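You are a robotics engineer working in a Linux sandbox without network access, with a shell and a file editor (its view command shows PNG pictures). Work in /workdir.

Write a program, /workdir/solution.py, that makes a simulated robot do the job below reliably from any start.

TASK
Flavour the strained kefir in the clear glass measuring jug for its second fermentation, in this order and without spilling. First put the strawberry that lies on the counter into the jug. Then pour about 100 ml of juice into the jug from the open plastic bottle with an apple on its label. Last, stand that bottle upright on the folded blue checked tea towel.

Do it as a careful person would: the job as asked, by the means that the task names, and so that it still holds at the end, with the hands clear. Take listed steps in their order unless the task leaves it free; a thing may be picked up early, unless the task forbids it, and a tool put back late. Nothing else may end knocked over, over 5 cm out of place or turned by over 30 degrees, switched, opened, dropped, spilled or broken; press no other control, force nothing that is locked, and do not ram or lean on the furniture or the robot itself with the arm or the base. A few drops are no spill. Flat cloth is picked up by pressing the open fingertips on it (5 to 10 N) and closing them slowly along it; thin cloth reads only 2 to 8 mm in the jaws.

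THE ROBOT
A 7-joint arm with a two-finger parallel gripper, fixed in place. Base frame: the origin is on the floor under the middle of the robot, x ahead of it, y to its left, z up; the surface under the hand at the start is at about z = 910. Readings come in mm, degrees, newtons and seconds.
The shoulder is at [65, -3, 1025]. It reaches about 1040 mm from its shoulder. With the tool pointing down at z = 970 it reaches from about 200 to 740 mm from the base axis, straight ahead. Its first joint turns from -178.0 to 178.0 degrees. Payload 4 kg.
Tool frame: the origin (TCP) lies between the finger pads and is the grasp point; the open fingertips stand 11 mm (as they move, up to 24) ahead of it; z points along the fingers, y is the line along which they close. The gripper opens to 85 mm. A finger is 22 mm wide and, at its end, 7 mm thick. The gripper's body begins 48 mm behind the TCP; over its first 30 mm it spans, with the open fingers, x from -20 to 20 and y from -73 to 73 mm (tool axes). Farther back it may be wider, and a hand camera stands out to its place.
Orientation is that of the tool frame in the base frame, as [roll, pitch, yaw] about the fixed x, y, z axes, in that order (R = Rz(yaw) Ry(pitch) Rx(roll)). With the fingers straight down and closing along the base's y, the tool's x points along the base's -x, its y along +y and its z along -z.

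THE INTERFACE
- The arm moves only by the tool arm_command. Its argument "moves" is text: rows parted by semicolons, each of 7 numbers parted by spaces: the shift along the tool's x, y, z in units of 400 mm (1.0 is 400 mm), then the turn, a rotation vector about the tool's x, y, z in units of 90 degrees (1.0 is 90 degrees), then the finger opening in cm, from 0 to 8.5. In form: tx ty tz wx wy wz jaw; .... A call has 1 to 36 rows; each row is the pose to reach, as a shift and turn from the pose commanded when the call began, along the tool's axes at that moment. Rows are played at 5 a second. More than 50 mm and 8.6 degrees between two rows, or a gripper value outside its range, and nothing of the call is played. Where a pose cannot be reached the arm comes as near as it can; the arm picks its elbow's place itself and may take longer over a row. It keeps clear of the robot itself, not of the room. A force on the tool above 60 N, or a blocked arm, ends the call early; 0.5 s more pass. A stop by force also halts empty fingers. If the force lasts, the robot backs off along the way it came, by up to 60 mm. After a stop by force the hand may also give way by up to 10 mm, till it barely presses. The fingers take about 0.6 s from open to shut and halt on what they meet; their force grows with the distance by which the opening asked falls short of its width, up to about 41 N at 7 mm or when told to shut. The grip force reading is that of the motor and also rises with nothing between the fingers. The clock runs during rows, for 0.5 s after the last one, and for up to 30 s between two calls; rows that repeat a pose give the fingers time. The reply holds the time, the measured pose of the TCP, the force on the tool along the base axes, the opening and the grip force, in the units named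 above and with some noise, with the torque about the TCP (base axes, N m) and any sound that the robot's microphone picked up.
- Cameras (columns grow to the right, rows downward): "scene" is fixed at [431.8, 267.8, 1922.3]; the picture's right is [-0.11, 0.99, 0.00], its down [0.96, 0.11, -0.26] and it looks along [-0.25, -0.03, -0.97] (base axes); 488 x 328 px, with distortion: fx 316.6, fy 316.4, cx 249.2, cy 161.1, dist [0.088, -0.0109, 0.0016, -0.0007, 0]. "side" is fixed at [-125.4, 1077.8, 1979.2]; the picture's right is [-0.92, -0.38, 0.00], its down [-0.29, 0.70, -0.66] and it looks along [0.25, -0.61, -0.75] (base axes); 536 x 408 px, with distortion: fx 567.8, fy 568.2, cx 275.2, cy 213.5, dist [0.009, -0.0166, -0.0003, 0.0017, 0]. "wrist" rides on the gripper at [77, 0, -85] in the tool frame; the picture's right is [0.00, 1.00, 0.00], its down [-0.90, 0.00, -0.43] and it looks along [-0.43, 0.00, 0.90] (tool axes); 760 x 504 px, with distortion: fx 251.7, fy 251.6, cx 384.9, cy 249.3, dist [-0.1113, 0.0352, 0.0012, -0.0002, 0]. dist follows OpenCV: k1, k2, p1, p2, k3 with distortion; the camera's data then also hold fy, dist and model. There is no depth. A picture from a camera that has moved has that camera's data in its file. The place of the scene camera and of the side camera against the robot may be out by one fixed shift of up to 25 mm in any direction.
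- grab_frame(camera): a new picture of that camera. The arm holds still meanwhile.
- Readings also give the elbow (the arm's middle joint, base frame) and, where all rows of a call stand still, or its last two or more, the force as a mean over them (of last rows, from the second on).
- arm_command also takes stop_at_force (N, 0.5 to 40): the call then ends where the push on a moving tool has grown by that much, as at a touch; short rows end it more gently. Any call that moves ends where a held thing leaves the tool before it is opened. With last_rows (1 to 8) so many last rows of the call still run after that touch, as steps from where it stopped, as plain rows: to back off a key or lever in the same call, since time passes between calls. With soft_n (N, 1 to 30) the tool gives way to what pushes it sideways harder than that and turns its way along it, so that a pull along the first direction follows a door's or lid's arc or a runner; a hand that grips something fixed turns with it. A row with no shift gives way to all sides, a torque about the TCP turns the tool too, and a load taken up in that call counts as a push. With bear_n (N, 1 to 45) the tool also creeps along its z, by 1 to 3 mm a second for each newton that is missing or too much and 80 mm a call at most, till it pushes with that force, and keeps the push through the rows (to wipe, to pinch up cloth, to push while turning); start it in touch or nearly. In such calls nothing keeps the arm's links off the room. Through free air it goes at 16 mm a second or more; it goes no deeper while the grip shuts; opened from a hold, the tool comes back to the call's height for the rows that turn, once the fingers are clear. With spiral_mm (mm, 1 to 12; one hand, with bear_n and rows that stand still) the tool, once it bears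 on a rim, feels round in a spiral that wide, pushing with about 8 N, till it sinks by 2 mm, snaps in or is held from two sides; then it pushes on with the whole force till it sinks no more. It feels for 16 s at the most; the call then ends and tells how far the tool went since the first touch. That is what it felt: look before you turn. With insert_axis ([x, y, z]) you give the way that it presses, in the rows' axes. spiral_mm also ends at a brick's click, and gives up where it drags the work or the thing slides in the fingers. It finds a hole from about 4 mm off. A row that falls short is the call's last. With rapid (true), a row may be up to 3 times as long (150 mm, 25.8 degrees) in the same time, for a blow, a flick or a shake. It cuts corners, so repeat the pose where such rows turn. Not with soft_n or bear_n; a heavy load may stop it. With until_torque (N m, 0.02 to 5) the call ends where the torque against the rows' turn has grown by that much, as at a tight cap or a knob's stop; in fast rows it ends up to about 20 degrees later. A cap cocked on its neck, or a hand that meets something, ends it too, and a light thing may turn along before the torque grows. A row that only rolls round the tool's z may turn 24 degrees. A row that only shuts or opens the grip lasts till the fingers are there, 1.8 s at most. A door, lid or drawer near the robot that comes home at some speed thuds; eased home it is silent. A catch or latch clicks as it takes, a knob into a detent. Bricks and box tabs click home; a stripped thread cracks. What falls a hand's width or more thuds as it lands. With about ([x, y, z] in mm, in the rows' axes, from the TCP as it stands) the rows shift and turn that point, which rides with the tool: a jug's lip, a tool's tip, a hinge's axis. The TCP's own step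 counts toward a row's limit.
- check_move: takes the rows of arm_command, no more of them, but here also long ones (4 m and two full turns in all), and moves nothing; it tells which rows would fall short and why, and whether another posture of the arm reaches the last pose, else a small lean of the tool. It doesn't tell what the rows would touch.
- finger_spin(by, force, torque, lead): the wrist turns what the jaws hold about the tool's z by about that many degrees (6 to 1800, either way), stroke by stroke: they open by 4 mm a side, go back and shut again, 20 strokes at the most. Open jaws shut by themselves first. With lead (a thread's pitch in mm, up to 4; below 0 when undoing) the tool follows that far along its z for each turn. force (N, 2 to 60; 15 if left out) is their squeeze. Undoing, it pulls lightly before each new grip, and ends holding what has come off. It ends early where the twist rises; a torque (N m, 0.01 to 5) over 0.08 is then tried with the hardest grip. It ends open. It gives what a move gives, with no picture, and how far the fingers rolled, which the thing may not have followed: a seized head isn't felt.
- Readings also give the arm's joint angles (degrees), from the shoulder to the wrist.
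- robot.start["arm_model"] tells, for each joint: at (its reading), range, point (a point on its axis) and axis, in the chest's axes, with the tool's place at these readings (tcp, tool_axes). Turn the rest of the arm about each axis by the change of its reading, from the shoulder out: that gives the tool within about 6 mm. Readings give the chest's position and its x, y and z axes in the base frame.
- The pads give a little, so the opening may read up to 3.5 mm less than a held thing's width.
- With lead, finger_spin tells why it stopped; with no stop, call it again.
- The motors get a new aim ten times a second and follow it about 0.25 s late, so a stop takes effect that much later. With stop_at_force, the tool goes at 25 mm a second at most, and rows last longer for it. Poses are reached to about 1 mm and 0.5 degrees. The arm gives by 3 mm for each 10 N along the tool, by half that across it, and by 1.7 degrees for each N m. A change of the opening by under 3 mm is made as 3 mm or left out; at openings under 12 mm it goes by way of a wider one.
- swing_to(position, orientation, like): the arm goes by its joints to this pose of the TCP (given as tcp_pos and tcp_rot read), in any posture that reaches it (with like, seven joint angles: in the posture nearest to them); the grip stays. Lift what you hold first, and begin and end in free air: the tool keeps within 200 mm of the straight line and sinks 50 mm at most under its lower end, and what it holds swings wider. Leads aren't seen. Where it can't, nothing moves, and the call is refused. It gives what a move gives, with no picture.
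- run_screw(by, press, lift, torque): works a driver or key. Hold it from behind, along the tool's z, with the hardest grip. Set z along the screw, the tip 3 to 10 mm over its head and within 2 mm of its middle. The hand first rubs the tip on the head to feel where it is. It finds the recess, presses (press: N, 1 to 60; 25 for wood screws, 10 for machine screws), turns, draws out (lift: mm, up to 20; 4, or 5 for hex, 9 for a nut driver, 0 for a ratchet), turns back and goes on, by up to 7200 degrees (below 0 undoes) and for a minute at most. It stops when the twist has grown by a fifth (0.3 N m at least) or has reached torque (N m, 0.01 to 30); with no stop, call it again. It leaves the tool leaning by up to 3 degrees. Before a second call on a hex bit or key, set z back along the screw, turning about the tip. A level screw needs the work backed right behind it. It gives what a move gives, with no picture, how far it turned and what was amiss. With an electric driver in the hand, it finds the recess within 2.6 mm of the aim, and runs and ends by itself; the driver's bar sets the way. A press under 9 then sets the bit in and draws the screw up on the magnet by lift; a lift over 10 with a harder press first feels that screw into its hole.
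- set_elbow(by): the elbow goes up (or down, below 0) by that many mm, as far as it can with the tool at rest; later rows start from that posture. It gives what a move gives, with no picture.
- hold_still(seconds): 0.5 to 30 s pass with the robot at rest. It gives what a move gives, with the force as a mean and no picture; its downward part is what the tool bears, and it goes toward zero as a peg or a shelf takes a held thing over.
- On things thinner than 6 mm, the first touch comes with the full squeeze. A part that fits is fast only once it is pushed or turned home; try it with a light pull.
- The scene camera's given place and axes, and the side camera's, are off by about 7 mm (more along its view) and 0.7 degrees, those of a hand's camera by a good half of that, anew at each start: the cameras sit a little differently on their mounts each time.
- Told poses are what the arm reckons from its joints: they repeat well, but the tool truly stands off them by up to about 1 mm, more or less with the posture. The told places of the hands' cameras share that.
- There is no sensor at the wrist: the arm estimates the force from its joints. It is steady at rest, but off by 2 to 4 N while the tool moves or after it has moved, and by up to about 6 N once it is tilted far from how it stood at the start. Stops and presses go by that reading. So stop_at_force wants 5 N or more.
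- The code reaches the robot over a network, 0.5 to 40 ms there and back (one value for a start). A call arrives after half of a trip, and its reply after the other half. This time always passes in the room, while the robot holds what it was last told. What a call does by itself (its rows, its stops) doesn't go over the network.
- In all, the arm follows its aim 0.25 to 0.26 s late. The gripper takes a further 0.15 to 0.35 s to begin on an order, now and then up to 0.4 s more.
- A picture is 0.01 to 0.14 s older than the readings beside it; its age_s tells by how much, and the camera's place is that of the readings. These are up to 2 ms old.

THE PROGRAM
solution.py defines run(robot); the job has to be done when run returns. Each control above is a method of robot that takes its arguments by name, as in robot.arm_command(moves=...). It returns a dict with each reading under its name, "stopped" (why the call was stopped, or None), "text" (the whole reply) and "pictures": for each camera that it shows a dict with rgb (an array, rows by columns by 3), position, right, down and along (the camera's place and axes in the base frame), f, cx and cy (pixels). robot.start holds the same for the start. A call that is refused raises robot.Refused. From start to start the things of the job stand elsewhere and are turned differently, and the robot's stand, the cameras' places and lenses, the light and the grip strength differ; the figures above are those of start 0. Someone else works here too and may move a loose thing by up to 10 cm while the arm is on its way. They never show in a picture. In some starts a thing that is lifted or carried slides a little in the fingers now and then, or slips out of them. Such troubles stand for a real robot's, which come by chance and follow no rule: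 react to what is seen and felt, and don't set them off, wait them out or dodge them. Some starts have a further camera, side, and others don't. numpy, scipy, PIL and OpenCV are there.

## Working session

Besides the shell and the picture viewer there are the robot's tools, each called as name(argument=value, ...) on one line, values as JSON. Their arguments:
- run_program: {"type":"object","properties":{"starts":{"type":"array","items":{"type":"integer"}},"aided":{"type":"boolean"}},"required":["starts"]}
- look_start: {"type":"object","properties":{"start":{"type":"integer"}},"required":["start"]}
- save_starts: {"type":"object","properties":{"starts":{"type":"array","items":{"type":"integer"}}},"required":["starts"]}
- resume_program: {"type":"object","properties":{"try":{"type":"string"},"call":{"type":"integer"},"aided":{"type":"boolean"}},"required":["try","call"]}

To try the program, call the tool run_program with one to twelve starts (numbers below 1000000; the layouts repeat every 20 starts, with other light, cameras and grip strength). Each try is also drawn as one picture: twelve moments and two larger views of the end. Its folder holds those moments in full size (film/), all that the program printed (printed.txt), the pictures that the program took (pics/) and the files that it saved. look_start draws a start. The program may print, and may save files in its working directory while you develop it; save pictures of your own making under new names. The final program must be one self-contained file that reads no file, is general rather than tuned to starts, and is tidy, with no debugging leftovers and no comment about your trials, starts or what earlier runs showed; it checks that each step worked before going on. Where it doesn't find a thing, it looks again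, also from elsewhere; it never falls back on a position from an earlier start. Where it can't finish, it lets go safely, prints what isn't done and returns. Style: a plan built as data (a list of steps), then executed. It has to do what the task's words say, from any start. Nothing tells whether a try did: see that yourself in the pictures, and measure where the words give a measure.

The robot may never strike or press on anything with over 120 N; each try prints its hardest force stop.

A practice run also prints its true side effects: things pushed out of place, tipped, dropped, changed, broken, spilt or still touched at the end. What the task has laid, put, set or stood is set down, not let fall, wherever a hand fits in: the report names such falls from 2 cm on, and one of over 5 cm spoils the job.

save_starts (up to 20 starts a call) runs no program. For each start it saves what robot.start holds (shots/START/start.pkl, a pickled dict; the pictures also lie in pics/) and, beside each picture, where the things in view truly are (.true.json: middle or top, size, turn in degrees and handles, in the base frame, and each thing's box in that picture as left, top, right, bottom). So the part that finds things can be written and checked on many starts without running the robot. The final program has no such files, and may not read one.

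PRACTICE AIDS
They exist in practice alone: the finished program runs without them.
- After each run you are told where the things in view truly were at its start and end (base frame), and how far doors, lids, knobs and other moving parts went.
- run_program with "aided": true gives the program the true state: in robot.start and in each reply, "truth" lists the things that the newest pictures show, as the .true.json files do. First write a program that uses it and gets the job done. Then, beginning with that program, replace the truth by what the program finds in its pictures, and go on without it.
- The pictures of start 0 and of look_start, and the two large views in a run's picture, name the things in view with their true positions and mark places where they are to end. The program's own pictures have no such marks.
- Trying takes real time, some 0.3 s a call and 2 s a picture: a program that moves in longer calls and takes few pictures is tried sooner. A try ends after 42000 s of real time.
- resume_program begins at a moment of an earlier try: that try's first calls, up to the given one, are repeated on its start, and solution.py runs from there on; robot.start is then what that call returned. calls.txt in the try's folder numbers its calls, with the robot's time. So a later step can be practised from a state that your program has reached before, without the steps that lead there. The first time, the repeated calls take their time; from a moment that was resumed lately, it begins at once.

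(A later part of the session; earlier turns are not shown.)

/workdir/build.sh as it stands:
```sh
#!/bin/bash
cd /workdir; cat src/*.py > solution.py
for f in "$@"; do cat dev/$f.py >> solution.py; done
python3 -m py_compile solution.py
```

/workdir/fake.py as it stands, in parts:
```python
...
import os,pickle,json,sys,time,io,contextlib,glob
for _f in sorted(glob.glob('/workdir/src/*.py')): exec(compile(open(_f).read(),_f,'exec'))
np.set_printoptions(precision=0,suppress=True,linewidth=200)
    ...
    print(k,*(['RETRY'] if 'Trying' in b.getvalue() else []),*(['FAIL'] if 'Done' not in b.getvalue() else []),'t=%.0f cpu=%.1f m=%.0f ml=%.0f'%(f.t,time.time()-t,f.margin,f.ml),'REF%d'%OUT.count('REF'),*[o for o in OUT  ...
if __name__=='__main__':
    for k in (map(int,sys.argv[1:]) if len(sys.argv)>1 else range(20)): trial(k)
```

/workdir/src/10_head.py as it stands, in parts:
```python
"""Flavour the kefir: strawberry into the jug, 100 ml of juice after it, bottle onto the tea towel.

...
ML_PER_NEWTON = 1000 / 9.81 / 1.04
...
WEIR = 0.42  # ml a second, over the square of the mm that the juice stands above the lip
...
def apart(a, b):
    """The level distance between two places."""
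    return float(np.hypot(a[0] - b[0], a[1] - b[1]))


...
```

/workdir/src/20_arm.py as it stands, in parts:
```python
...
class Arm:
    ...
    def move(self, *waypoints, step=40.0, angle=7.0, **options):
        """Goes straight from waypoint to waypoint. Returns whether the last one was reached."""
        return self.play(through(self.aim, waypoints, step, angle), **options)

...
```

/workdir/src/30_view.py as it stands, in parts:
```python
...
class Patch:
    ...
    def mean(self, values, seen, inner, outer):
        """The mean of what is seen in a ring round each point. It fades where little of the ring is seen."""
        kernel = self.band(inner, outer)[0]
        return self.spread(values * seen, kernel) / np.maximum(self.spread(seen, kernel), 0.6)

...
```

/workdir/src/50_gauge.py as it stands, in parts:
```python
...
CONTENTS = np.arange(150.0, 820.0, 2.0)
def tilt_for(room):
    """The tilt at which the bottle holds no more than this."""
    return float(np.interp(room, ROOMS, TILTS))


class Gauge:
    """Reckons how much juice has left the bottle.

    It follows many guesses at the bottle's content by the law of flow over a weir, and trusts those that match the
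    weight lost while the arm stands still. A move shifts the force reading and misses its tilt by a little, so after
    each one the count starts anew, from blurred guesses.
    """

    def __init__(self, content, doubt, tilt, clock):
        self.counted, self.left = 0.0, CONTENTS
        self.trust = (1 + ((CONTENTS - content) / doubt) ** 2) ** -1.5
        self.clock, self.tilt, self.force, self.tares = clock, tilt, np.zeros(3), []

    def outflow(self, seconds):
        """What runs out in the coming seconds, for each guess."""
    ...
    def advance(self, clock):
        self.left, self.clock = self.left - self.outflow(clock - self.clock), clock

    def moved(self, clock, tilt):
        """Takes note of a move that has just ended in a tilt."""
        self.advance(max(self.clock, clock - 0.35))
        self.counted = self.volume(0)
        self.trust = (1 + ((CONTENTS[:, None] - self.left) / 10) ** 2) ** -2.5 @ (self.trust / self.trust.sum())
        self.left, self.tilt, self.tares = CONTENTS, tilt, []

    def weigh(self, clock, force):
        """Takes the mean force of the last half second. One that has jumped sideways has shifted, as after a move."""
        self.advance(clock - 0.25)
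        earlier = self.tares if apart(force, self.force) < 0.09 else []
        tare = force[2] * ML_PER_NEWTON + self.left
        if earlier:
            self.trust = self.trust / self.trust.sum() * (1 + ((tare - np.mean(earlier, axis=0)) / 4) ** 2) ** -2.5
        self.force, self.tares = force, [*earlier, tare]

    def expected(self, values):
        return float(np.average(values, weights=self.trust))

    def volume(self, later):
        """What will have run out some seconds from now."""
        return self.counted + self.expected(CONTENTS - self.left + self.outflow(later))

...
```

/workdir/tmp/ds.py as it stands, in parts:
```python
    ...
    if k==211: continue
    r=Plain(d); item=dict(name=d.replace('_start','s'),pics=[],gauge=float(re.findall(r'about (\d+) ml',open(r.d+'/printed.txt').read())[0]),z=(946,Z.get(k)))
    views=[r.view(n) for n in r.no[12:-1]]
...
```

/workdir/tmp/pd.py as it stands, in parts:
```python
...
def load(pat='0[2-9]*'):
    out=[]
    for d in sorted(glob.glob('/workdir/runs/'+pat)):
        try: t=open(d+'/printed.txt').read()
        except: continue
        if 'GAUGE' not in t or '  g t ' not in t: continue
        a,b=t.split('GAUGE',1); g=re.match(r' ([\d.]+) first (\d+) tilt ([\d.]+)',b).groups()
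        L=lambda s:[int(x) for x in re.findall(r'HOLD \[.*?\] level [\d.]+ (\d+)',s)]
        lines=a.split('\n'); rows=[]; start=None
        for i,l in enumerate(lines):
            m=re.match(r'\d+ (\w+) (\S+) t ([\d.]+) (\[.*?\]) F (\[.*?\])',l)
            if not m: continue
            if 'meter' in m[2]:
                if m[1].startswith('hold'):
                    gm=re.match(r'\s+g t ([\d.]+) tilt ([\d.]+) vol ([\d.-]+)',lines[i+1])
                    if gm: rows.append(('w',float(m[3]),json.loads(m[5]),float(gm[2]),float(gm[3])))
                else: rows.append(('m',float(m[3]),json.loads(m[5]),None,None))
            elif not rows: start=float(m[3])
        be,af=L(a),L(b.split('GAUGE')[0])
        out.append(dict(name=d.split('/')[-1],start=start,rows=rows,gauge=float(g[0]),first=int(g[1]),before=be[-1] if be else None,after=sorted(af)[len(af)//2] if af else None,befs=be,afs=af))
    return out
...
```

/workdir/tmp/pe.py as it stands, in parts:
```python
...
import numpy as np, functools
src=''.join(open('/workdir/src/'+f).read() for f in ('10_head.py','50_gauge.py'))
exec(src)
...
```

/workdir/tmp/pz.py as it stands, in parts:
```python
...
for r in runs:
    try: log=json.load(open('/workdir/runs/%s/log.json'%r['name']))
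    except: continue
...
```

```bash
cd /workdir
cat > tmp/ge.py <<'EOF'
import sys,re,glob,json,functools,pickle
import numpy as np
exec(''.join(open('/workdir/src/'+f).read() for f in ('10_head.py','50_gauge.py')))
_br=bottle_room
@functools.lru_cache(None)
def bottle_room(t,h=0.): return _br(t,h)
def load():
    out=[]
    for d in sorted(glob.glob('/workdir/runs/0[2-9]*')):
        t=open(d+'/printed.txt').read()
        if 'GAUGE' not in t or '  g t ' not in t: continue
        parts=t.split('GAUGE'); L=lambda s:[int(x) for x in re.findall(r'HOLD \[.*?\] level [\d.]+ (\d+)',s)]
        z=None
        try:
            log=json.load(open(d+'/log.json')); zs=[l['truth']['strawberry']['centre'][2] for l in log if 'strawberry' in l['now']]
            z=zs[-1]-946 if zs and len(parts)==2 and zs[-1]>946 else None
        except Exception: pass
        for k,(a,b) in enumerate(zip(parts,parts[1:])):
            lines=a.split('\n'); rows=[]; start=None
            for i,l in enumerate(lines):
                m=re.match(r'\d+ (\w+) (\S+) t ([\d.]+) (\[.*?\]) F (\[.*?\])',l)
                if not m: continue
                if 'meter' in m[2]:
                    if m[1].startswith('hold'):
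                        gm=next((x for x in (re.match(r'\s+g t ([\d.]+) tilt ([\d.]+) vol ([\d.-]+)',y) for y in lines[i+1:i+4]) if x),None)
                        if gm: rows.append(('w',float(m[3]),json.loads(m[5]),float(gm[2])))
                    else: rows.append(('m',float(m[3]),json.loads(m[5]),None))
                elif not rows: start=float(m[3])
            be,af=L(a),L(b); name=d.split('/')[-1].replace('_start','s')+('' if k==0 else '+%d'%k)
            if not rows: continue
            r=dict(name=name,start=start,rows=rows,before=be[-1] if be else None,after=sorted(af)[len(af)//2] if af else None,z=z,gauge=float(re.match(r' ([\d.]+)',b)[1]))
            r['L']=r['before'] and r['after'] and r['before']-r['after']
            if name=='040s227': r['L']=85
            if name in('031s102','027s13'): r['L']=r['before']=None
            out.append(r)
    return out
runs=load()
def replay(r,G,**k):
    rows=r['rows']; c,d=(r['before'],30) if r['before'] else (640,50)
    g=G(c,d,rows[0][3],r['start'],**k)
    for i,(kind,t,F,tilt) in enumerate(rows):
        if kind=='m': g.moved(t,rows[i+1][3])
        else: g.weigh(t,np.array(F))
    return g.volume(0.8)
class G2(Gauge):
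    def __init__(s,c,d,t,clock,blur=10,weir=WEIR,scale=4,power=2.5,keep=1.0,revise=True,bp=2.5):
        super().__init__(c,d,t,clock); s.__dict__.update(blur=blur,weir=weir,scale=scale,power=power,keep=keep,revise=revise,bp=bp); s.ll=0.; s.trust=s.trust/s.trust.sum()
    def outflow(self, seconds):
        room = bottle_room(self.tilt)
        excess, area = np.maximum(self.left - room, 0), (bottle_room(self.tilt, 4) - room) / 4
        return excess - excess / (1 + self.weir / area ** 2 * excess * seconds)
    def moved(s,clock,tilt):
        s.advance(max(s.clock,clock-0.35))
        K=(1+((CONTENTS[:,None]-s.left)/s.blur)**2)**-s.bp; K=K/K.sum(0)
        shares=K*(s.trust/s.trust.sum()); v=s.volume(0)
        s.trust=shares.sum(1); s.counted=shares@(s.counted+CONTENTS-s.left)/s.trust if s.revise else v
        s.left,s.tilt,s.tares=CONTENTS,tilt,[]
    def weigh(s,clock,force):
        s.advance(clock-0.25)
        earlier=s.tares if apart(force,s.force)<0.09 else []
        tare=force[2]*ML_PER_NEWTON+s.left
        if earlier:
            w=s.keep**np.arange(len(earlier))[::-1] if s.keep else np.eye(len(earlier))[-1]
            from scipy.special import gammaln
            like=(1+((tare-np.average(earlier,axis=0,weights=w))/s.scale)**2)**-s.power/s.scale*np.exp(gammaln(s.power)-gammaln(s.power-.5))
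            s.trust=s.trust/s.trust.sum()*like; s.ll+=np.log(s.trust.sum())
        s.force,s.tares=force,[*earlier,tare]
    def volume(s,later):
        G2.last=s; return s.expected(s.counted+CONTENTS-s.left+s.outflow(later))
BADZ=('023s7','027s47','034s28','027s13','022s2')
def score(label,**k):
    v=[];ll=0
    for r in runs: v.append(replay(r,G2,**k)); ll+=G2.last.ll
    e=np.array([x-r['L'] for x,r in zip(v,runs) if r['L']]); ez=np.array([x-6.9*r['z'] for x,r in zip(v,runs) if r['z'] and r['name'] not in BADZ])
    print(label.ljust(34),'ll %.0f'%ll,'level n%d mean %.1f sd %.1f [%.0f %.0f]'%(len(e),e.mean(),e.std(),e.min(),e.max()),'| berry n%d mean %.1f sd %.1f [%.0f %.0f]'%(len(ez),ez.mean(),ez.std(),ez.min(),ez.max()),flush=True)
    return v
if __name__=='__main__':
    a=score('now',revise=False); b=score('revise')
    for k in (dict(keep=0),dict(keep=.4),dict(scale=6),dict(scale=6,keep=.4),dict(scale=5,keep=0),dict(blur=6),dict(blur=16),dict(blur=16,bp=5),dict(weir=.33),dict(weir=.52)): score(str(k),**k)
    for r,x,y in zip(runs,a,b):
        if abs(x-y)>3 or (r['L'] and abs(x-r['L'])>10) or r['name'] in BADZ: print(r['name'].ljust(10),'L',r['L'],'berry',r['z'] and round(6.9*r['z']),'ran %.0f now %.0f revised %.0f'%(r['gauge'],x,y))
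EOF
time python3 tmp/ge.py
```

```text
now                                ll -1814 level n41 mean 8.1 sd 8.9 [-12 26] | berry n44 mean 2.5 sd 7.4 [-12 16]
revise                             ll -1814 level n41 mean 8.8 sd 9.2 [-11 31] | berry n44 mean 3.7 sd 8.5 [-13 20]
{'keep': 0}                        ll -1709 level n41 mean 7.0 sd 8.4 [-10 25] | berry n44 mean 2.1 sd 6.5 [-12 14]
{'keep': 0.4}                      ll -1742 level n41 mean 7.8 sd 8.7 [-10 28] | berry n44 mean 2.9 sd 7.0 [-11 17]
{'scale': 6}                       ll -2009 level n41 mean 8.5 sd 8.8 [-9 29] | berry n44 mean 3.4 sd 8.0 [-14 19]
{'scale': 6, 'keep': 0.4}          ll -1947 level n41 mean 7.2 sd 8.0 [-8 25] | berry n44 mean 2.2 sd 6.6 [-13 16]
{'scale': 5, 'keep': 0}            ll -1809 level n41 mean 6.6 sd 7.9 [-9 24] | berry n44 mean 1.7 sd 6.4 [-14 14]
{'blur': 6}                        ll -1833 level n41 mean 8.5 sd 9.2 [-10 30] | berry n44 mean 3.4 sd 8.2 [-15 19]
{'blur': 16}                       ll -1811 level n41 mean 9.2 sd 9.4 [-12 31] | berry n44 mean 4.0 sd 8.8 [-12 21]
{'blur': 16, 'bp': 5}              ll -1818 level n41 mean 8.7 sd 9.4 [-11 31] | berry n44 mean 3.7 sd 8.3 [-13 20]
{'weir': 0.33}                     ll -1818 level n41 mean 7.3 sd 9.3 [-12 30] | berry n44 mean 2.1 sd 8.6 [-17 19]
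{'weir': 0.52}                     ll -1821 level n41 mean 10.5 sd 9.2 [-10 32] | berry n44 mean 5.5 sd 8.5 [-10 22]
021s16     L 124 berry 110 ran 107 now 116 revised 123
021s2      L 82 berry 110 ran 99 now 108 revised 113
022s2      L 88 berry None ran 101 now 108 revised 109
023s11     L 73 berry 90 ran 99 now 97 revised 99
023s12     L 100 berry 97 ran 100 now 108 revised 112
023s4      L 92 berry 104 ran 101 now 102 revised 96
023s5      L 75 berry 97 ran 101 now 99 revised 101
023s7      L 95 berry 41 ran 101 now 97 revised 101
026s10     L 102 berry 117 ran 100 now 111 revised 104
026s12     L 109 berry 104 ran 100 now 108 revised 113
026s14     L 82 berry 90 ran 100 now 103 revised 100
026s15     L 108 berry 97 ran 100 now 97 revised 97
026s19     L None berry 104 ran 99 now 99 revised 104
027s13     L None berry None ran 101 now 96 revised 101
027s20     L 84 berry 83 ran 99 now 98 revised 103
027s21     L 91 berry 90 ran 99 now 102 revised 105
027s47     L 100 berry 41 ran 99 now 99 revised 101
027s65     L 98 berry 104 ran 102 now 109 revised 106
028s36     L None berry 104 ran 99 now 108 revised 102
029s26     L None berry 97 ran 100 now 110 revised 113
030s41     L None berry 104 ran 102 now 98 revised 105
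031s102    L None berry None ran 101 now 109 revised 101
031s103    L None berry None ran 102 now 103 revised 106
031s104    L 89 berry None ran 99 now 101 revised 99
031s105    L 87 berry None ran 102 now 104 revised 106
031s106    L None berry None ran 100 now 102 revised 105
031s108    L 65 berry None ran 100 now 84 revised 88
031s109    L 90 berry None ran 99 now 103 revised 102
032s21     L 104 berry 104 ran 98 now 92 revised 94
033s102    L 102 berry 104 ran 100 now 117 revised 113
033s104    L 71 berry 83 ran 100 now 79 revised 84
034s108    L 87 berry 90 ran 99 now 99 revised 102
034s11     L None berry 90 ran 101 now 101 revised 108
034s28     L None berry 48 ran 102 now 102 revised 106
037s211    L None berry 90 ran 98 now 98 revised 104
040s227    L 85 berry None ran 99 now 99 revised 88
real	0m4.390s
user	0m3.338s
sys	0m1.158s
```

```bash
cd /workdir; cat > tmp/gf.py <<'EOF'
from ge import *
np.set_printoptions(precision=3,suppress=True,linewidth=200)
segs=[]
for r in runs:
    cur=[]; first=r['before'] or (r['after'] and r['after']+100)
    for row in r['rows']+[('m',)]:
        if row[0]=='m':
            if cur: segs.append((r['name'],first and bottle_room(cur[0][3])-first,np.array([c[2] for c in cur])))
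            cur=[]
        else: cur.append(row)
dry=[s for s in segs if s[1] and s[1]>15]
D=np.vstack([np.diff(s[2],axis=0) for s in dry]); ok=np.hypot(D[:,0],D[:,1])<0.09
print(len(D),ok.mean(),'mean',D[ok].mean(0),'sd',D[ok].std(0)); print(np.corrcoef(D[ok].T)); print(np.sort(D[ok,2]*100).round())
print('jumps',D[~ok])
for lag in (1,2,3,4):
    X=np.vstack([s[2][lag:]-s[2][:-lag] for s in segs if len(s[2])>lag and np.abs(np.diff(s[2][:,:2],axis=0)).max()<.09]); print(lag,len(X),X.mean(0),X.std(0))
X=np.vstack([s[2][2:3]-s[2][:1] for s in dry if len(s[2])>2 and np.abs(np.diff(s[2][:,:2],axis=0)).max()<.09]); print('dry lag2',len(X),X.std(0))
per={}
for s in segs:
    d=np.diff(s[2][:,:2],axis=0); d=d[np.hypot(*d.T)<.09]; per.setdefault(s[0],[]).extend(d.ravel())
print({k:round(100*np.std(v),1) for k,v in per.items()})
EOF
cd tmp; python3 gf.py
```

```text
249 0.927710843373494 mean [-0.003 -0.001  0.001] sd [0.018 0.019 0.019]
[[ 1.    -0.013 -0.044]
 [-0.013  1.     0.171]
 [-0.044  0.171  1.   ]]
[-6. -5. -5. -5. -4. -4. -3. -3. -3. -3. -3. -3. -2. -2. -2. -2. -2. -2. -2. -2. -2. -2. -2. -2. -2. -2. -2. -2. -2. -2. -2. -2. -2. -2. -2. -2. -2. -1. -1. -1. -1. -1. -1. -1. -1. -1. -1. -1. -1.
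 -1. -1. -1. -1. -1. -1. -1. -1. -1. -1. -1. -1. -1. -1. -1. -1. -1. -1. -1. -1. -1. -1. -1. -1. -1. -1. -1. -1. -1. -1. -1. -1. -1. -1. -1. -1. -1. -1. -1. -1. -1. -1. -1. -1.  0.  0.  0.  0.  0.
  0.  0.  0.  0.  0.  0.  0.  0.  0.  0.  0.  0.  0.  0.  0.  0.  0.  0.  0.  0.  0.  0.  0.  0.  0.  0.  0.  0.  0.  0.  0.  0.  0.  0.  0.  0.  0.  0.  0.  0.  0.  0.  0.  0.  0.  0.  0.  0.  0.
  0.  1.  1.  1.  1.  1.  1.  1.  1.  1.  1.  1.  1.  1.  1.  1.  1.  1.  1.  1.  1.  1.  1.  1.  1.  1.  1.  1.  1.  1.  1.  1.  1.  1.  2.  2.  2.  2.  2.  2.  2.  2.  2.  2.  2.  2.  2.  2.  2.
  2.  2.  2.  2.  2.  2.  2.  2.  2.  2.  2.  2.  2.  2.  2.  2.  2.  3.  3.  3.  3.  3.  3.  3.  3.  4.  4.  4.  4.  4.  4.  5.  5.  6.  8.]
jumps [[ 0.25  0.02 -0.04]
 [-0.09 -0.15  0.14]
 [-0.06  0.07  0.  ]
 [-0.04 -0.09  0.05]
 [ 0.1  -0.01 -0.3 ]
 [ 0.34 -0.18 -0.11]
 [-0.07  0.15 -0.01]
 [-0.03 -0.13 -0.11]
 [-0.51  0.39 -0.28]
 [-0.42 -0.02 -0.07]
 [ 0.   -0.11  0.04]
 [ 0.1  -0.03 -0.05]
 [-0.02  0.11  0.04]
 [-0.16  0.11 -0.03]
 [-0.03 -0.21 -0.24]
 [-0.12  0.03  0.14]
 [-0.31 -0.27 -0.33]
 [ 0.11  0.13 -0.47]]
1 1028 [-0.001 -0.001  0.038] [0.017 0.017 0.034]
2 693 [-0.002 -0.001  0.082] [0.023 0.023 0.057]
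3 367 [-0.001 -0.002  0.159] [0.027 0.027 0.051]
4 231 [-0.001 -0.002  0.213] [0.03  0.032 0.061]
dry lag2 99 [0.024 0.026 0.026]
{'021s16': np.float64(1.9), '021s2': np.float64(2.2), '022s2': np.float64(1.5), '023s11': np.float64(0.9), '023s12': np.float64(2.2), '023s3': np.float64(1.0), '023s4': np.float64(1.8), '023s5': np.float64(1.3), '023s6': np.float64(1.0), '023s7': np.float64(2.2), '026s10': np.float64(2.1), '026s12': np.float64(1.7), '026s14': np.float64(1.4), '026s15': np.float64(2.2), '026s17': np.float64(1.5), '026s18': np.float64(1.1), '026s19': np.float64(2.8), '026s29': np.float64(1.8), '027s13': np.float64(1.9), '027s13+1': np.float64(1.6), '027s20': np.float64(2.1), '027s21': np.float64(1.4), '027s28': np.float64(1.7), '027s47': np.float64(2.2), '027s58': np.float64(1.6), '027s65': np.float64(1.1), '028s13': np.float64(1.8), '028s31': np.float64(1.5), '028s33': np.float64(1.8), '028s36': np.float64(1.9), '028s37': np.float64(1.7), '028s56': np.float64(2.4), '029s26': np.float64(2.2), '029s27': np.float64(1.6), '030s22': np.float64(1.9), '030s35': np.float64(1.1), '030s41': np.float64(2.2), '030s76': np.float64(2.0), '031s100': np.float64(1.5), '031s101': np.float64(1.0), '031s102': np.float64(1.4), '031s103': np.float64(1.3), '031s104': np.float64(1.2), '031s105': np.float64(1.7), '031s106': np.float64(1.9), '031s107': np.float64(1.1), '031s108': np.float64(1.7), '031s109': np.float64(0.9), '032s102': np.float64(1.3), '032s109': np.float64(0.8), '032s21': np.float64(1.4), '033s102': np.float64(1.4), '033s104': np.float64(1.1), '033s109': np.float64(1.7), '034s104': np.float64(1.7), '034s108': np.float64(1.3), '034s11': np.float64(1.0), '034s28': np.float64(1.8), '037s211': np.float64(1.0), '037s216': np.float64(1.4), '040s227': np.float64(2.2), '040s227+1':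 np.float64(2.0), '040s227+2': np.float64(2.4)}
```

```bash
cd /workdir; cat > tmp/gs.py <<'EOF'
from ge import *
import ge
TT=np.arange(55,97,.25); RR=np.array([_br(t) for t in TT]); AA=np.array([(_br(t,4)-_br(t))/4 for t in TT])
def room(t,h=0.): return np.interp(t,TT,RR)+h*np.interp(t,TT,AA)
ge.bottle_room=room
def sim(seed,slow=3.0,lo=20,hi=45,wait=2,ahead=5.0,**k):
    g=np.random.default_rng(seed); true=g.uniform(500,700); known=true<590
    c,d=(true+g.normal(0,8),30) if known else (640,50)
    bias=g.normal(0.2,.35); weir=WEIR*np.exp(g.normal(0,.15)); sig=g.uniform(.009,.027); left=true; t=0.
    tilt=tilt_for(c+2*d); real=tilt+bias+g.normal(0,.12); G=G2(c,d,tilt,0.,**k); off=g.normal(0,.7,3); n=0
    def run(s):
        nonlocal left,t
        e=max(left-room(real),0); left-=e-e/(1+weir/np.interp(real,TT,AA)**2*e*s); t+=s
    while G.volume(1.3)<100 and G.tilt<96:
        if len(G.tares)>wait and G.expected(G.outflow(1.0))<slow and G.volume(ahead)<100:
            tilt=tilt_for(room(G.tilt)-np.clip(100-G.volume(0),lo,hi)); run(.4); real=tilt+bias+g.normal(0,.12); run(.35); G.moved(t,tilt); off=g.normal(0,.7,3); n+=1
        run(.78); off=off+g.normal(0,sig,3)
        if g.random()<(.2 if len(G.tares)==1 else .03): off=off+g.normal(0,.15,3)
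        F=np.round(off-[0,0,left/ML_PER_NEWTON],2); run(.25); G.weigh(t,F)
    run(.8); return true-left,t,n
def trial(label,N=300,**k):
    v=np.array([sim(s,**k) for s in range(N)]); e=v[:,0]-100
    print(label.ljust(60),'mean %.1f sd %.1f [%.0f %.0f] >15: %.1f%% >22: %.1f%%'%(e.mean(),e.std(),e.min(),e.max(),100*(abs(e)>15).mean(),100*(abs(e)>22).mean()),'t %.0f moves %.1f'%tuple(v[:,1:].mean(0)),flush=True)
if __name__=='__main__':
    for k in (dict(revise=False),dict(),dict(keep=0,revise=False),dict(keep=0),dict(keep=0,scale=5),dict(keep=0,scale=6,power=5),dict(keep=0,hi=60),dict(keep=0,slow=4.5),dict(keep=0,slow=4.5,hi=60),dict(keep=0,slow=6),dict(keep=0,blur=6)): trial(str(k),**k)
EOF
cd tmp; time OMP_NUM_THREADS=1 python3 gs.py
```

```text
Traceback (most recent call last):
  File "/workdir/tmp/gs.py", line 3, in <module>
    TT=np.arange(55,97,.25); RR=np.array([_br(t) for t in TT]); AA=np.array([(_br(t,4)-_br(t))/4 for t in TT])
                                          ^^^
NameError: name '_br' is not defined

real	0m0.478s
user	0m0.457s
sys	0m0.016s
```

```bash
cd /workdir/tmp; sed -i 's/^import ge$/import ge; _br=ge._br/' gs.py; time OMP_NUM_THREADS=1 python3 gs.py
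```

```text
{'revise': False}                                            mean 1.1 sd 13.4 [-68 51] >15: 20.3% >22: 9.7% t 30 moves 5.0
{}                                                           mean 0.6 sd 13.7 [-68 47] >15: 20.7% >22: 9.0% t 30 moves 5.0
{'keep': 0, 'revise': False}                                 mean 3.6 sd 10.5 [-27 37] >15: 15.0% >22: 6.0% t 30 moves 5.0
{'keep': 0}                                                  mean 2.4 sd 10.3 [-28 34] >15: 13.0% >22: 5.3% t 30 moves 5.0
{'keep': 0, 'scale': 5}                                      mean 2.5 sd 10.3 [-27 35] >15: 13.3% >22: 5.0% t 30 moves 5.0
{'keep': 0, 'scale': 6, 'power': 5}                          mean 1.8 sd 11.3 [-71 37] >15: 13.3% >22: 5.3% t 30 moves 5.0
{'keep': 0, 'hi': 60}                                        mean 2.0 sd 9.7 [-43 27] >15: 11.3% >22: 3.7% t 26 moves 3.9
{'keep': 0, 'slow': 4.5}                                     mean 2.4 sd 10.0 [-31 36] >15: 13.0% >22: 4.0% t 27 moves 5.1
{'keep': 0, 'slow': 4.5, 'hi': 60}                           mean 2.8 sd 9.9 [-33 38] >15: 14.3% >22: 4.7% t 23 moves 4.0
{'keep': 0, 'slow': 6}                                       mean 2.8 sd 9.9 [-35 33] >15: 14.0% >22: 3.0% t 25 moves 5.2
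{'keep': 0, 'blur': 6}                                       mean 2.4 sd 10.0 [-30 34] >15: 11.3% >22: 4.3% t 30 moves 5.0
real	0m22.485s
user	0m16.982s
sys	0m5.420s
```

```bash
cd /workdir/tmp; cat > gt.py <<'EOF'
from ge import *
for k in (dict(revise=False),dict(keep=0,revise=False),dict(keep=0),dict(keep=0,scale=3),dict(keep=0,scale=3.5),dict(keep=0,scale=2.5,power=2),dict(keep=0,scale=5,power=5),dict(keep=0,blur=6),dict(keep=0,blur=14),dict(keep=0,weir=.35),dict(keep=0,weir=.5)): score(str(k),**k)
v=score('',keep=0)
print([(r['name'],round(x),r['L'],r['z'] and round(6.9*r['z'])) for r,x in zip(runs,v) if r['name'].startswith('040') or r['name']=='022s2'])
EOF
OMP_NUM_THREADS=1 python3 gt.py; cat > gu.py <<'EOF'
from gs import *
for k in (dict(revise=False),dict(keep=0,revise=False),dict(keep=0),dict(keep=0,scale=3),dict(keep=0,slow=4),dict(keep=0,hi=55),dict(keep=0,hi=55,slow=4),dict(keep=0,hi=55,slow=4,wait=3),dict(keep=0,wait=3),dict(keep=0,wait=1)): trial(str(k),N=1500,**k)
EOF
time OMP_NUM_THREADS=1 python3 gu.py
```

```text
{'revise': False}                  ll -1814 level n41 mean 8.1 sd 8.9 [-12 26] | berry n44 mean 2.5 sd 7.4 [-12 16]
{'keep': 0, 'revise': False}       ll -1709 level n41 mean 5.9 sd 8.7 [-13 22] | berry n44 mean 0.5 sd 6.8 [-15 15]
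{'keep': 0}                        ll -1709 level n41 mean 7.0 sd 8.4 [-10 25] | berry n44 mean 2.1 sd 6.5 [-12 14]
{'keep': 0, 'scale': 3}            ll -1644 level n41 mean 7.6 sd 8.8 [-12 27] | berry n44 mean 2.6 sd 6.9 [-11 15]
{'keep': 0, 'scale': 3.5}          ll -1669 level n41 mean 7.3 sd 8.6 [-11 26] | berry n44 mean 2.3 sd 6.7 [-12 14]
{'keep': 0, 'scale': 2.5, 'power': 2} ll -1653 level n41 mean 7.5 sd 8.9 [-12 27] | berry n44 mean 2.5 sd 7.0 [-12 15]
{'keep': 0, 'scale': 5, 'power': 5} ll -1642 level n41 mean 7.5 sd 8.7 [-11 27] | berry n44 mean 2.5 sd 6.7 [-11 15]
{'keep': 0, 'blur': 6}             ll -1705 level n41 mean 6.5 sd 8.4 [-11 24] | berry n44 mean 1.8 sd 6.4 [-12 14]
{'keep': 0, 'blur': 14}            ll -1716 level n41 mean 7.5 sd 8.5 [-11 27] | berry n44 mean 2.4 sd 6.8 [-13 15]
{'keep': 0, 'weir': 0.35}          ll -1710 level n41 mean 5.8 sd 8.4 [-12 25] | berry n44 mean 0.9 sd 6.6 [-15 13]
{'keep': 0, 'weir': 0.5}           ll -1712 level n41 mean 8.1 sd 8.4 [-9 26] | berry n44 mean 3.3 sd 6.5 [-10 15]
                                   ll -1709 level n41 mean 7.0 sd 8.4 [-10 25] | berry n44 mean 2.1 sd 6.5 [-12 14]
[('022s2', 104, 88, None), ('040s227', 88, 85, None), ('040s227+1', 101, 92, None), ('040s227+2', 96, 94, None)]
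{'revise': False}                                            mean 1.0 sd 13.9 [-70 53] >15: 22.8% >22: 10.3% t 30 moves 5.0
{'keep': 0, 'revise': False}                                 mean 3.2 sd 11.1 [-45 42] >15: 17.9% >22: 6.5% t 30 moves 5.0
{'keep': 0}                                                  mean 2.1 sd 10.7 [-49 39] >15: 15.4% >22: 5.5% t 30 moves 5.0
{'keep': 0, 'scale': 3}                                      mean 1.8 sd 11.0 [-40 42] >15: 15.7% >22: 5.9% t 30 moves 5.0
{'keep': 0, 'slow': 4}                                       mean 1.9 sd 10.9 [-43 46] >15: 15.3% >22: 5.2% t 27 moves 5.0
{'keep': 0, 'hi': 55}                                        mean 1.9 sd 10.3 [-42 52] >15: 13.7% >22: 3.7% t 27 moves 4.2
{'keep': 0, 'hi': 55, 'slow': 4}                             mean 2.1 sd 10.4 [-36 51] >15: 13.3% >22: 4.8% t 24 moves 4.2
{'keep': 0, 'hi': 55, 'slow': 4, 'wait': 3}                  mean 2.1 sd 10.2 [-59 51] >15: 13.3% >22: 3.9% t 28 moves 4.2
{'keep': 0, 'wait': 3}                                       mean 2.0 sd 10.3 [-67 41] >15: 14.2% >22: 4.0% t 34 moves 5.0
{'keep': 0, 'wait': 1}                                       mean 2.1 sd 11.3 [-64 61] >15: 16.0% >22: 5.7% t 26 moves 5.0
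real	1m36.639s
user	1m14.602s
sys	0m21.952s
```

```bash
cd /workdir; cp -r src src_bak5; python3 - <<'EOF'
f='src/50_gauge.py'; s=open(f).read()
def sub(a,b):
    global s
    assert s.count(a)==1,a
    s=s.replace(a,b)
sub('''    weight lost while the arm stands still. A move shifts the force reading and misses its tilt by a little, so after
    each one the count starts anew, from blurred guesses.
''','''    weight lost from one reading to the next while the arm stands still. A move shifts the force reading and misses its
    tilt by a little, so it blurs the guesses. Each keeps its own count, so that later readings correct earlier ones.
''')
sub('''        self.counted = self.volume(0)
        self.trust = (1 + ((CONTENTS[:, None] - self.left) / 10) ** 2) ** -2.5 @ (self.trust / self.trust.sum())
''','''        blur = (1 + ((CONTENTS[:, None] - self.left) / 8) ** 2) ** -2.5
        shares = blur / blur.sum(axis=0) * self.trust / self.trust.sum()
        self.trust = shares.sum(axis=1)
        self.counted = shares @ (self.counted + CONTENTS - self.left) / self.trust
''')
sub('((tare - np.mean(earlier, axis=0)) / 4)','((tare - earlier[-1]) / 4)')
sub('return self.counted + self.expected(CONTENTS - self.left + self.outflow(later))','return self.expected(self.counted + CONTENTS - self.left + self.outflow(later))')
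open(f,'w').write(s)
EOF
./build.sh; diff final_v2.py solution.py; awk 'length>120' solution.py | wc -l; cd tmp; OMP_NUM_THREADS=1 python3 - <<'EOF'
from ge import *
a=np.array([replay(r,Gauge) for r in runs]); b=np.array([replay(r,G2,keep=0,blur=8) for r in runs]); print(abs(a-b).max(),a.min(),a.max())
# long dry run: no underflow
g=Gauge(640,50,60.,0.); t=0
for tilt in np.arange(61,96.):
    for i in range(6): t+=1; g.weigh(t,np.zeros(3))
    t+=.7; g.moved(t,tilt)
print(g.volume(0),g.trust.min(),np.isfinite(g.counted).all())
EOF
cd ..; cp solution.py final_v3.py; md5sum solution.py
```

```text
862,863c862,863
<     weight lost while the arm stands still. A move shifts the force reading and misses its tilt by a little, so after
<     each one the count starts anew, from blurred guesses.
---
>     weight lost from one reading to the next while the arm stands still. A move shifts the force reading and misses its
>     tilt by a little, so it blurs the guesses. Each keeps its own count, so that later readings correct earlier ones.
883,884c883,886
<         self.counted = self.volume(0)
<         self.trust = (1 + ((CONTENTS[:, None] - self.left) / 10) ** 2) ** -2.5 @ (self.trust / self.trust.sum())
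---
>         blur = (1 + ((CONTENTS[:, None] - self.left) / 8) ** 2) ** -2.5
>         shares = blur / blur.sum(axis=0) * self.trust / self.trust.sum()
>         self.trust = shares.sum(axis=1)
>         self.counted = shares @ (self.counted + CONTENTS - self.left) / self.trust
893c895
<             self.trust = self.trust / self.trust.sum() * (1 + ((tare - np.mean(earlier, axis=0)) / 4) ** 2) ** -2.5
---
>             self.trust = self.trust / self.trust.sum() * (1 + ((tare - earlier[-1]) / 4) ** 2) ** -2.5
901c903
<         return self.counted + self.expected(CONTENTS - self.left + self.outflow(later))
---
>         return self.expected(self.counted + CONTENTS - self.left + self.outflow(later))
0
7.105427357601002e-14 69.14069407261005 119.05215422073066
96.52981933679192 2.969004603353695e-07 True
07a134d56dbdf0e50444bafde8f2731f  solution.py
```

```bash
cd /workdir/tmp; sed 's/known=true<590/known=False/; s/g.uniform(500,700)/g.uniform(460,600)/' gs.py > gs2.py; OMP_NUM_THREADS=1 python3 - <<'EOF'
import gs2
from gs2 import *
G2.__bases__
trial('old',revise=False); trial('new',keep=0,blur=8)
g=Gauge(640,50,68.,0.); t=0; out=[]
for tilt in np.arange(69.5,96.,1.5):
    for i in range(3): t+=1; g.weigh(t,np.zeros(3))
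    out.append((float(tilt),round(room(tilt)),round(g.volume(0)))); t+=.7; g.moved(t,tilt)
print(out)
EOF
```

```text
old                                                          mean -8.9 sd 15.3 [-85 41] >15: 29.7% >22: 16.7% t 40 moves 7.5
new                                                          mean -3.7 sd 11.9 [-49 30] >15: 16.7% >22: 8.3% t 41 moves 7.6
[(69.5, 726, 0), (71.0, 708, 0), (72.5, 687, 0), (74.0, 661, 0), (75.5, 630, 0), (77.0, 591, 1), (78.5, 546, 2), (80.0, 498, 2), (81.5, 450, 1), (83.0, 402, 1), (84.5, 354, 1), (86.0, 307, 1), (87.5, 260, 1), (89.0, 213, 1), (90.5, 167, 1), (92.0, 123, 2), (93.5, 81, 8), (95.0, 45, 37)]
```

run_program(starts=[240,243,245,246,247,249,250,252,254,257,258,259])

```text
start 240: the program ran to its end; ended at 166 s after 106 calls; force stops 0; side effects: none; picture: runs/041_start240/film.png
truly, at the start (base frame, mm): strawberry middle [398.0, 111.0, 925.0], turned -117.0 degrees; glass measuring jug middle [342.0, 380.0, 958.0], turned 7.0 degrees; apple juice bottle middle [478.0, 193.0, 1026.0], turned 70.0 degrees; folded tea towel middle [89.0, 550.0, 918.0], turned -1.0 degrees
truly, at the end (base frame, mm): strawberry middle [318.0, 355.0, 960.0], turned -121.0 degrees; glass measuring jug middle [342.0, 380.0, 958.0], turned 7.0 degrees; apple juice bottle middle [89.0, 547.0, 1043.0], turned 165.0 degrees; folded tea towel middle [89.0, 550.0, 918.0], turned -1.0 degrees; kitchen scale tare button middle [174.0, 741.0, 929.0], slid to -0.0 (shut 0.0, open 2.0); small glass bowl middle [325.0, 707.0, 939.0], turned -45.0 degrees; kitchen scale middle [191.0, 842.0, 919.0], turned -42.0 degrees
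truly, parts that move: right middle cupboard door turns from 0 (shut) to 108 (open) degrees: 0 at the start, 0 to 0 on the way, 0 at the end; kitchen scale tare button slides from 0 (shut) to 2 (open) mm: -0 at the start, -0 to -0 on the way, -0 at the end; top left unit drawer slides from 0 (shut) to 475 (open) mm: 0 at the start, 0 to 0 on the way, 0 at the end; dial turns from 0 (shut) to 355 (open) degrees: 0 at the start, 0 to 0 on the way, 0 at the end
Done: the strawberry is in the jug, about 99 ml of juice are poured, and the bottle stands on the towel.

start 243: the program ran to its end; ended at 156 s after 100 calls; force stops 0; side effects: none; picture: runs/041_start243/film.png
truly, at the start (base frame, mm): strawberry middle [713.0, 109.0, 925.0], turned 33.0 degrees; glass measuring jug middle [375.0, 264.0, 958.0], turned 150.0 degrees; apple juice bottle middle [755.0, -11.0, 1026.0], turned 52.0 degrees; folded tea towel middle [132.0, 453.0, 918.0], turned 36.0 degrees
truly, at the end (base frame, mm): strawberry middle [387.0, 229.0, 960.0], turned 60.0 degrees; glass measuring jug middle [375.0, 264.0, 958.0], turned 150.0 degrees; apple juice bottle middle [134.0, 452.0, 1043.0], turned 160.0 degrees; folded tea towel middle [132.0, 453.0, 918.0], turned 36.0 degrees; small glass bowl middle [325.0, 707.0, 939.0], turned -45.0 degrees; kitchen scale tare button middle [174.0, 741.0, 929.0], slid to -0.0 (shut 0.0, open 2.0)
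truly, parts that move: right unit drawer slides from 0 (shut) to 475 (open) mm: 0 at the start, 0 to 0 on the way, 0 at the end; kitchen scale tare button slides from 0 (shut) to 2 (open) mm: -0 at the start, -0 to -0 on the way, -0 at the end
Done: the strawberry is in the jug, about 98 ml of juice are poured, and the bottle stands on the towel.

start 245: the program ran to its end; ended at 155 s after 100 calls; force stops 0; side effects: none; picture: runs/041_start245/film.png
truly, at the start (base frame, mm): strawberry middle [498.0, 21.0, 925.0], turned -76.0 degrees; glass measuring jug middle [489.0, 225.0, 958.0], turned -110.0 degrees; apple juice bottle middle [637.0, -44.0, 1026.0], turned -77.0 degrees; folded tea towel middle [249.0, 352.0, 918.0], turned -16.0 degrees; small glass bowl middle [325.0, 637.0, 939.0], turned -45.0 degrees; white plastic strainer middle [531.0, 593.0, 919.0], turned -45.0 degrees
truly, at the end (base frame, mm): strawberry middle [485.0, 265.0, 958.0], turned 8.0 degrees; glass measuring jug middle [489.0, 225.0, 958.0], turned -110.0 degrees; apple juice bottle middle [252.0, 350.0, 1043.0], turned 121.0 degrees; folded tea towel middle [249.0, 352.0, 918.0], turned -16.0 degrees
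truly, parts that move: right middle cupboard door turns from 0 (shut) to 108 (open) degrees: 0 at the start, 0 to 0 on the way, 0 at the end; right unit drawer slides from 0 (shut) to 475 (open) mm: 0 at the start, 0 to 0 on the way, 0 at the end; kitchen scale tare button slides from 0 (shut) to 2 (open) mm: -0 at the start, -0 to -0 on the way, -0 at the end
Done: the strawberry is in the jug, about 100 ml of juice are poured, and the bottle stands on the towel.

start 246: the program ran to its end; ended at 157 s after 105 calls; force stops 0; side effects: none; picture: runs/041_start246/film.png
truly, at the start (base frame, mm): strawberry middle [432.0, 28.0, 925.0], turned -162.0 degrees; glass measuring jug middle [448.0, 227.0, 958.0], turned 130.0 degrees; apple juice bottle middle [525.0, -32.0, 1026.0], turned 146.0 degrees; folded tea towel middle [185.0, 465.0, 918.0], turned 6.0 degrees
truly, at the end (base frame, mm): strawberry middle [436.0, 196.0, 951.0], turned -125.0 degrees; glass measuring jug middle [448.0, 227.0, 958.0], turned 130.0 degrees; apple juice bottle middle [189.0, 465.0, 1043.0], turned -149.0 degrees; folded tea towel middle [185.0, 465.0, 918.0], turned 6.0 degrees; small glass bowl middle [290.0, 672.0, 939.0], turned -45.0 degrees; kitchen scale tare button middle [139.0, 705.0, 929.0], slid to -0.0 (shut 0.0, open 2.0); white plastic strainer middle [496.0, 628.0, 919.0], turned -45.0 degrees
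truly, parts that move: kitchen scale tare button slides from 0 (shut) to 2 (open) mm: -0 at the start, -0 to -0 on the way, -0 at the end; top left unit drawer slides from 0 (shut) to 475 (open) mm: 0 at the start, 0 to 0 on the way, 0 at the end
Done: the strawberry is in the jug, about 100 ml of juice are poured, and the bottle stands on the towel.

start 247: the program ran to its end; ended at 150 s after 96 calls; force stops 0; side effects: none; picture: runs/041_start247/film.png
truly, at the start (base frame, mm): strawberry middle [466.0, 84.0, 925.0], turned 24.0 degrees; glass measuring jug middle [431.0, 422.0, 958.0], turned 56.0 degrees; apple juice bottle middle [590.0, 1.0, 1026.0], turned -55.0 degrees; folded tea towel middle [113.0, 515.0, 918.0], turned -131.0 degrees
truly, at the end (base frame, mm): strawberry middle [400.0, 389.0, 960.0], turned 124.0 degrees; glass measuring jug middle [431.0, 422.0, 958.0], turned 56.0 degrees; apple juice bottle middle [120.0, 513.0, 1043.0], turned 123.0 degrees; folded tea towel middle [113.0, 515.0, 918.0], turned -131.0 degrees; small glass bowl middle [325.0, 707.0, 939.0], turned -45.0 degrees; kitchen scale tare button middle [174.0, 741.0, 929.0], slid to -0.0 (shut 0.0, open 2.0)
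truly, parts that move: right middle cupboard door turns from 0 (shut) to 108 (open) degrees: 0 at the start, 0 to 0 on the way, 0 at the end; kitchen scale tare button slides from 0 (shut) to 2 (open) mm: -0 at the start, -0 to -0 on the way, -0 at the end; top left unit drawer slides from 0 (shut) to 475 (open) mm: 0 at the start, 0 to 0 on the way, 0 at the end; dial turns from 0 (shut) to 355 (open) degrees: 0 at the start, 0 to 0 on the way, 0 at the end
Done: the strawberry is in the jug, about 99 ml of juice are poured, and the bottle stands on the towel.

start 249: the program ran to its end; ended at 160 s after 106 calls; force stops 0; side effects: none; picture: runs/041_start249/film.png
truly, at the start (base frame, mm): strawberry middle [716.0, 135.0, 925.0], turned -141.0 degrees; glass measuring jug middle [546.0, 323.0, 958.0], turned 15.0 degrees; apple juice bottle middle [646.0, 189.0, 1026.0], turned 49.0 degrees; folded tea towel middle [328.0, 419.0, 918.0], turned 108.0 degrees
truly, at the end (base frame, mm): strawberry middle [512.0, 297.0, 952.0], turned -171.0 degrees; glass measuring jug middle [546.0, 323.0, 958.0], turned 15.0 degrees; apple juice bottle middle [328.0, 418.0, 1043.0], turned 106.0 degrees; folded tea towel middle [328.0, 419.0, 918.0], turned 108.0 degrees; small glass bowl middle [360.0, 672.0, 939.0], turned -45.0 degrees
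truly, parts that move: kitchen scale tare button slides from 0 (shut) to 2 (open) mm: -0 at the start, -0 to -0 on the way, -0 at the end
Done: the strawberry is in the jug, about 101 ml of juice are poured, and the bottle stands on the towel.

start 250: the program ran to its end; ended at 165 s after 103 calls; force stops 0; side effects: none; picture: runs/041_start250/film.png
truly, at the start (base frame, mm): strawberry middle [586.0, 96.0, 925.0], turned 165.0 degrees; glass measuring jug middle [568.0, 435.0, 958.0], turned 131.0 degrees; apple juice bottle middle [600.0, 215.0, 1026.0], turned 67.0 degrees; folded tea towel middle [203.0, 559.0, 918.0], turned -65.0 degrees
truly, at the end (base frame, mm): strawberry middle [598.0, 440.0, 961.0], turned -98.0 degrees; glass measuring jug middle [568.0, 435.0, 958.0], turned 131.0 degrees; apple juice bottle middle [205.0, 559.0, 1043.0], turned 112.0 degrees; folded tea towel middle [203.0, 559.0, 918.0], turned -65.0 degrees; small glass bowl middle [325.0, 778.0, 939.0], turned -45.0 degrees; kitchen scale tare button middle [174.0, 812.0, 929.0], slid to -0.0 (shut 0.0, open 2.0)
truly, parts that move: right middle cupboard door turns from 0 (shut) to 108 (open) degrees: 0 at the start, 0 to 0 on the way, 0 at the end; kitchen scale tare button slides from 0 (shut) to 2 (open) mm: -0 at the start, -0 to -0 on the way, -0 at the end; top left unit drawer slides from 0 (shut) to 475 (open) mm: 0 at the start, 0 to 0 on the way, 0 at the end
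Done: the strawberry is in the jug, about 99 ml of juice are poured, and the bottle stands on the towel.

start 252: the program ran to its end; ended at 196 s after 123 calls; force stops 0; side effects: none; picture: runs/041_start252/film.png
truly, at the start (base frame, mm): strawberry middle [367.0, 237.0, 925.0], turned 76.0 degrees; glass measuring jug middle [412.0, 448.0, 958.0], turned -148.0 degrees; apple juice bottle middle [642.0, -35.0, 1026.0], turned 21.0 degrees; folded tea towel middle [159.0, 617.0, 918.0], turned -159.0 degrees
truly, at the end (base frame, mm): strawberry middle [449.0, 446.0, 961.0], turned 73.0 degrees; glass measuring jug middle [412.0, 448.0, 958.0], turned -148.0 degrees; apple juice bottle middle [159.0, 617.0, 1043.0], turned -156.0 degrees; folded tea towel middle [159.0, 618.0, 918.0], turned -159.0 degrees; kitchen scale tare button middle [245.0, 741.0, 929.0], slid to -0.0 (shut 0.0, open 2.0); small glass bowl middle [396.0, 707.0, 939.0], turned -45.0 degrees; kitchen scale middle [261.0, 842.0, 919.0], turned -42.0 degrees
truly, parts that move: left middle cupboard door turns from 0 (shut) to 108 (open) degrees: 0 at the start, 0 to 0 on the way, 0 at the end; kitchen scale tare button slides from 0 (shut) to 2 (open) mm: -0 at the start, -0 to -0 on the way, -0 at the end; top left unit drawer slides from 0 (shut) to 475 (open) mm: 0 at the start, 0 to 0 on the way, 0 at the end; dial turns from 0 (shut) to 355 (open) degrees: 0 at the start, 0 to 0 on the way, 0 at the end; kettle switch turns from 0 (shut) to 14 (open) degrees: 0 at the start, 0 to 0 on the way, 0 at the end
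Trying to pick up the bottle: the bottle did not show at its place.
Done: the strawberry is in the jug, about 100 ml of juice are poured, and the bottle stands on the towel.

start 254: the program ran to its end; ended at 177 s after 139 calls; force stops 0; side effects: strawberry broken; picture: runs/041_start254/film.png
truly, at the start (base frame, mm): strawberry middle [567.0, 127.0, 925.0], turned -13.0 degrees; glass measuring jug middle [484.0, 314.0, 958.0], turned -163.0 degrees; apple juice bottle middle [730.0, 139.0, 1026.0], turned -68.0 degrees; folded tea towel middle [308.0, 486.0, 918.0], turned 14.0 degrees
truly, at the end (base frame, mm): strawberry middle [563.0, 113.0, 925.0], turned -35.0 degrees; glass measuring jug middle [484.0, 314.0, 958.0], turned -163.0 degrees; apple juice bottle middle [730.0, 139.0, 1026.0], turned -68.0 degrees; folded tea towel middle [308.0, 486.0, 918.0], turned 14.0 degrees; muslin jar cover middle [827.0, 276.0, 910.0], its own corners [[717.0, 252.0, 910.0], [851.0, 165.0, 910.0], [938.0, 299.0, 910.0], [804.0, 386.0, 910.0]], 100% lying open; lid middle [884.0, 35.0, 917.0], turned -45.0 degrees; cotton string middle [754.0, 437.0, 911.0]; white plastic funnel middle [990.0, 170.0, 962.0], turned -45.0 degrees
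truly, parts that move: right middle cupboard door turns from 0 (shut) to 108 (open) degrees: 0 at the start, 0 to 0 on the way, 0 at the end
Trying to pick up the strawberry: the strawberry has slipped out of the fingers.
Trying to pick up the strawberry: the strawberry has slipped out of the fingers.
Trying to pick up the strawberry: the fingers missed the strawberry.
Trying to pick up the strawberry: the fingers missed the strawberry.
Trying to pick up the strawberry: the fingers missed the strawberry.
Trying to pick up the strawberry: the fingers missed the strawberry.
Trying to pick up the strawberry: the fingers missed the strawberry.
Trying to pick up the strawberry: the fingers missed the strawberry.
Not done: pick up the strawberry; put the strawberry into the jug; pick up the bottle; pour the juice; stand the bottle on the towel.

start 257: the program ran to its end; ended at 149 s after 99 calls; force stops 0; side effects: none; picture: runs/041_start257/film.png
truly, at the start (base frame, mm): strawberry middle [530.0, 77.0, 925.0], turned 61.0 degrees; glass measuring jug middle [413.0, 348.0, 958.0], turned 14.0 degrees; apple juice bottle middle [700.0, 96.0, 1026.0], turned 74.0 degrees; folded tea towel middle [237.0, 482.0, 918.0], turned -65.0 degrees
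truly, at the end (base frame, mm): strawberry middle [375.0, 356.0, 960.0], turned 114.0 degrees; glass measuring jug middle [413.0, 348.0, 958.0], turned 14.0 degrees; apple juice bottle middle [237.0, 482.0, 1043.0], turned -173.0 degrees; folded tea towel middle [237.0, 482.0, 918.0], turned -65.0 degrees; small glass bowl middle [360.0, 743.0, 939.0], turned -45.0 degrees; kitchen scale tare button middle [209.0, 776.0, 929.0], slid to -0.0 (shut 0.0, open 2.0)
truly, parts that move: kitchen scale tare button slides from 0 (shut) to 2 (open) mm: -0 at the start, -0 to -0 on the way, -0 at the end
Done: the strawberry is in the jug, about 101 ml of juice are poured, and the bottle stands on the towel.

start 258: the program ran to its end; ended at 154 s after 102 calls; force stops 0; side effects: none; picture: runs/041_start258/film.png
truly, at the start (base frame, mm): strawberry middle [701.0, 211.0, 925.0], turned 166.0 degrees; glass measuring jug middle [585.0, 367.0, 958.0], turned 142.0 degrees; apple juice bottle middle [735.0, -64.0, 1026.0], turned 159.0 degrees; folded tea towel middle [216.0, 485.0, 918.0], turned 80.0 degrees
truly, at the end (base frame, mm): strawberry middle [623.0, 357.0, 961.0], turned -108.0 degrees; glass measuring jug middle [585.0, 367.0, 958.0], turned 142.0 degrees; apple juice bottle middle [219.0, 483.0, 1043.0], turned -69.0 degrees; folded tea towel middle [216.0, 486.0, 918.0], turned 80.0 degrees; small glass bowl middle [396.0, 707.0, 939.0], turned -45.0 degrees; kitchen scale tare button middle [245.0, 741.0, 929.0], slid to -0.0 (shut 0.0, open 2.0)
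truly, parts that move: right unit drawer slides from 0 (shut) to 475 (open) mm: 0 at the start, 0 to 0 on the way, 0 at the end; top left unit drawer slides from 0 (shut) to 475 (open) mm: 0 at the start, 0 to 0 on the way, 0 at the end; kitchen scale tare button slides from 0 (shut) to 2 (open) mm: -0 at the start, -0 to -0 on the way, -0 at the end
Done: the strawberry is in the jug, about 101 ml of juice are poured, and the bottle stands on the towel.

start 259: the program ran to its end; ended at 156 s after 107 calls; force stops 0; side effects: none; picture: runs/041_start259/film.png
truly, at the start (base frame, mm): strawberry middle [500.0, 226.0, 925.0], turned -108.0 degrees; glass measuring jug middle [395.0, 358.0, 958.0], turned 131.0 degrees; apple juice bottle middle [590.0, 41.0, 1026.0], turned -107.0 degrees; folded tea towel middle [195.0, 571.0, 918.0], turned 60.0 degrees
truly, at the end (base frame, mm): strawberry middle [406.0, 375.0, 959.0], turned -15.0 degrees; glass measuring jug middle [395.0, 358.0, 958.0], turned 131.0 degrees; apple juice bottle middle [201.0, 573.0, 1043.0], turned -76.0 degrees; folded tea towel middle [195.0, 572.0, 918.0], turned 60.0 degrees; small glass bowl middle [290.0, 742.0, 939.0], turned -45.0 degrees; kitchen scale tare button middle [139.0, 776.0, 929.0], slid to -0.0 (shut 0.0, open 2.0); white plastic strainer middle [496.0, 698.0, 919.0], turned -45.0 degrees
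truly, parts that move: kitchen scale tare button slides from 0 (shut) to 2 (open) mm: -0 at the start, -0 to -0 on the way, -0 at the end; dial turns from 0 (shut) to 355 (open) degrees: 0 at the start, 0 to 0 on the way, 0 at the end
Done: the strawberry is in the jug, about 102 ml of juice are poured, and the bottle stands on the towel.
```

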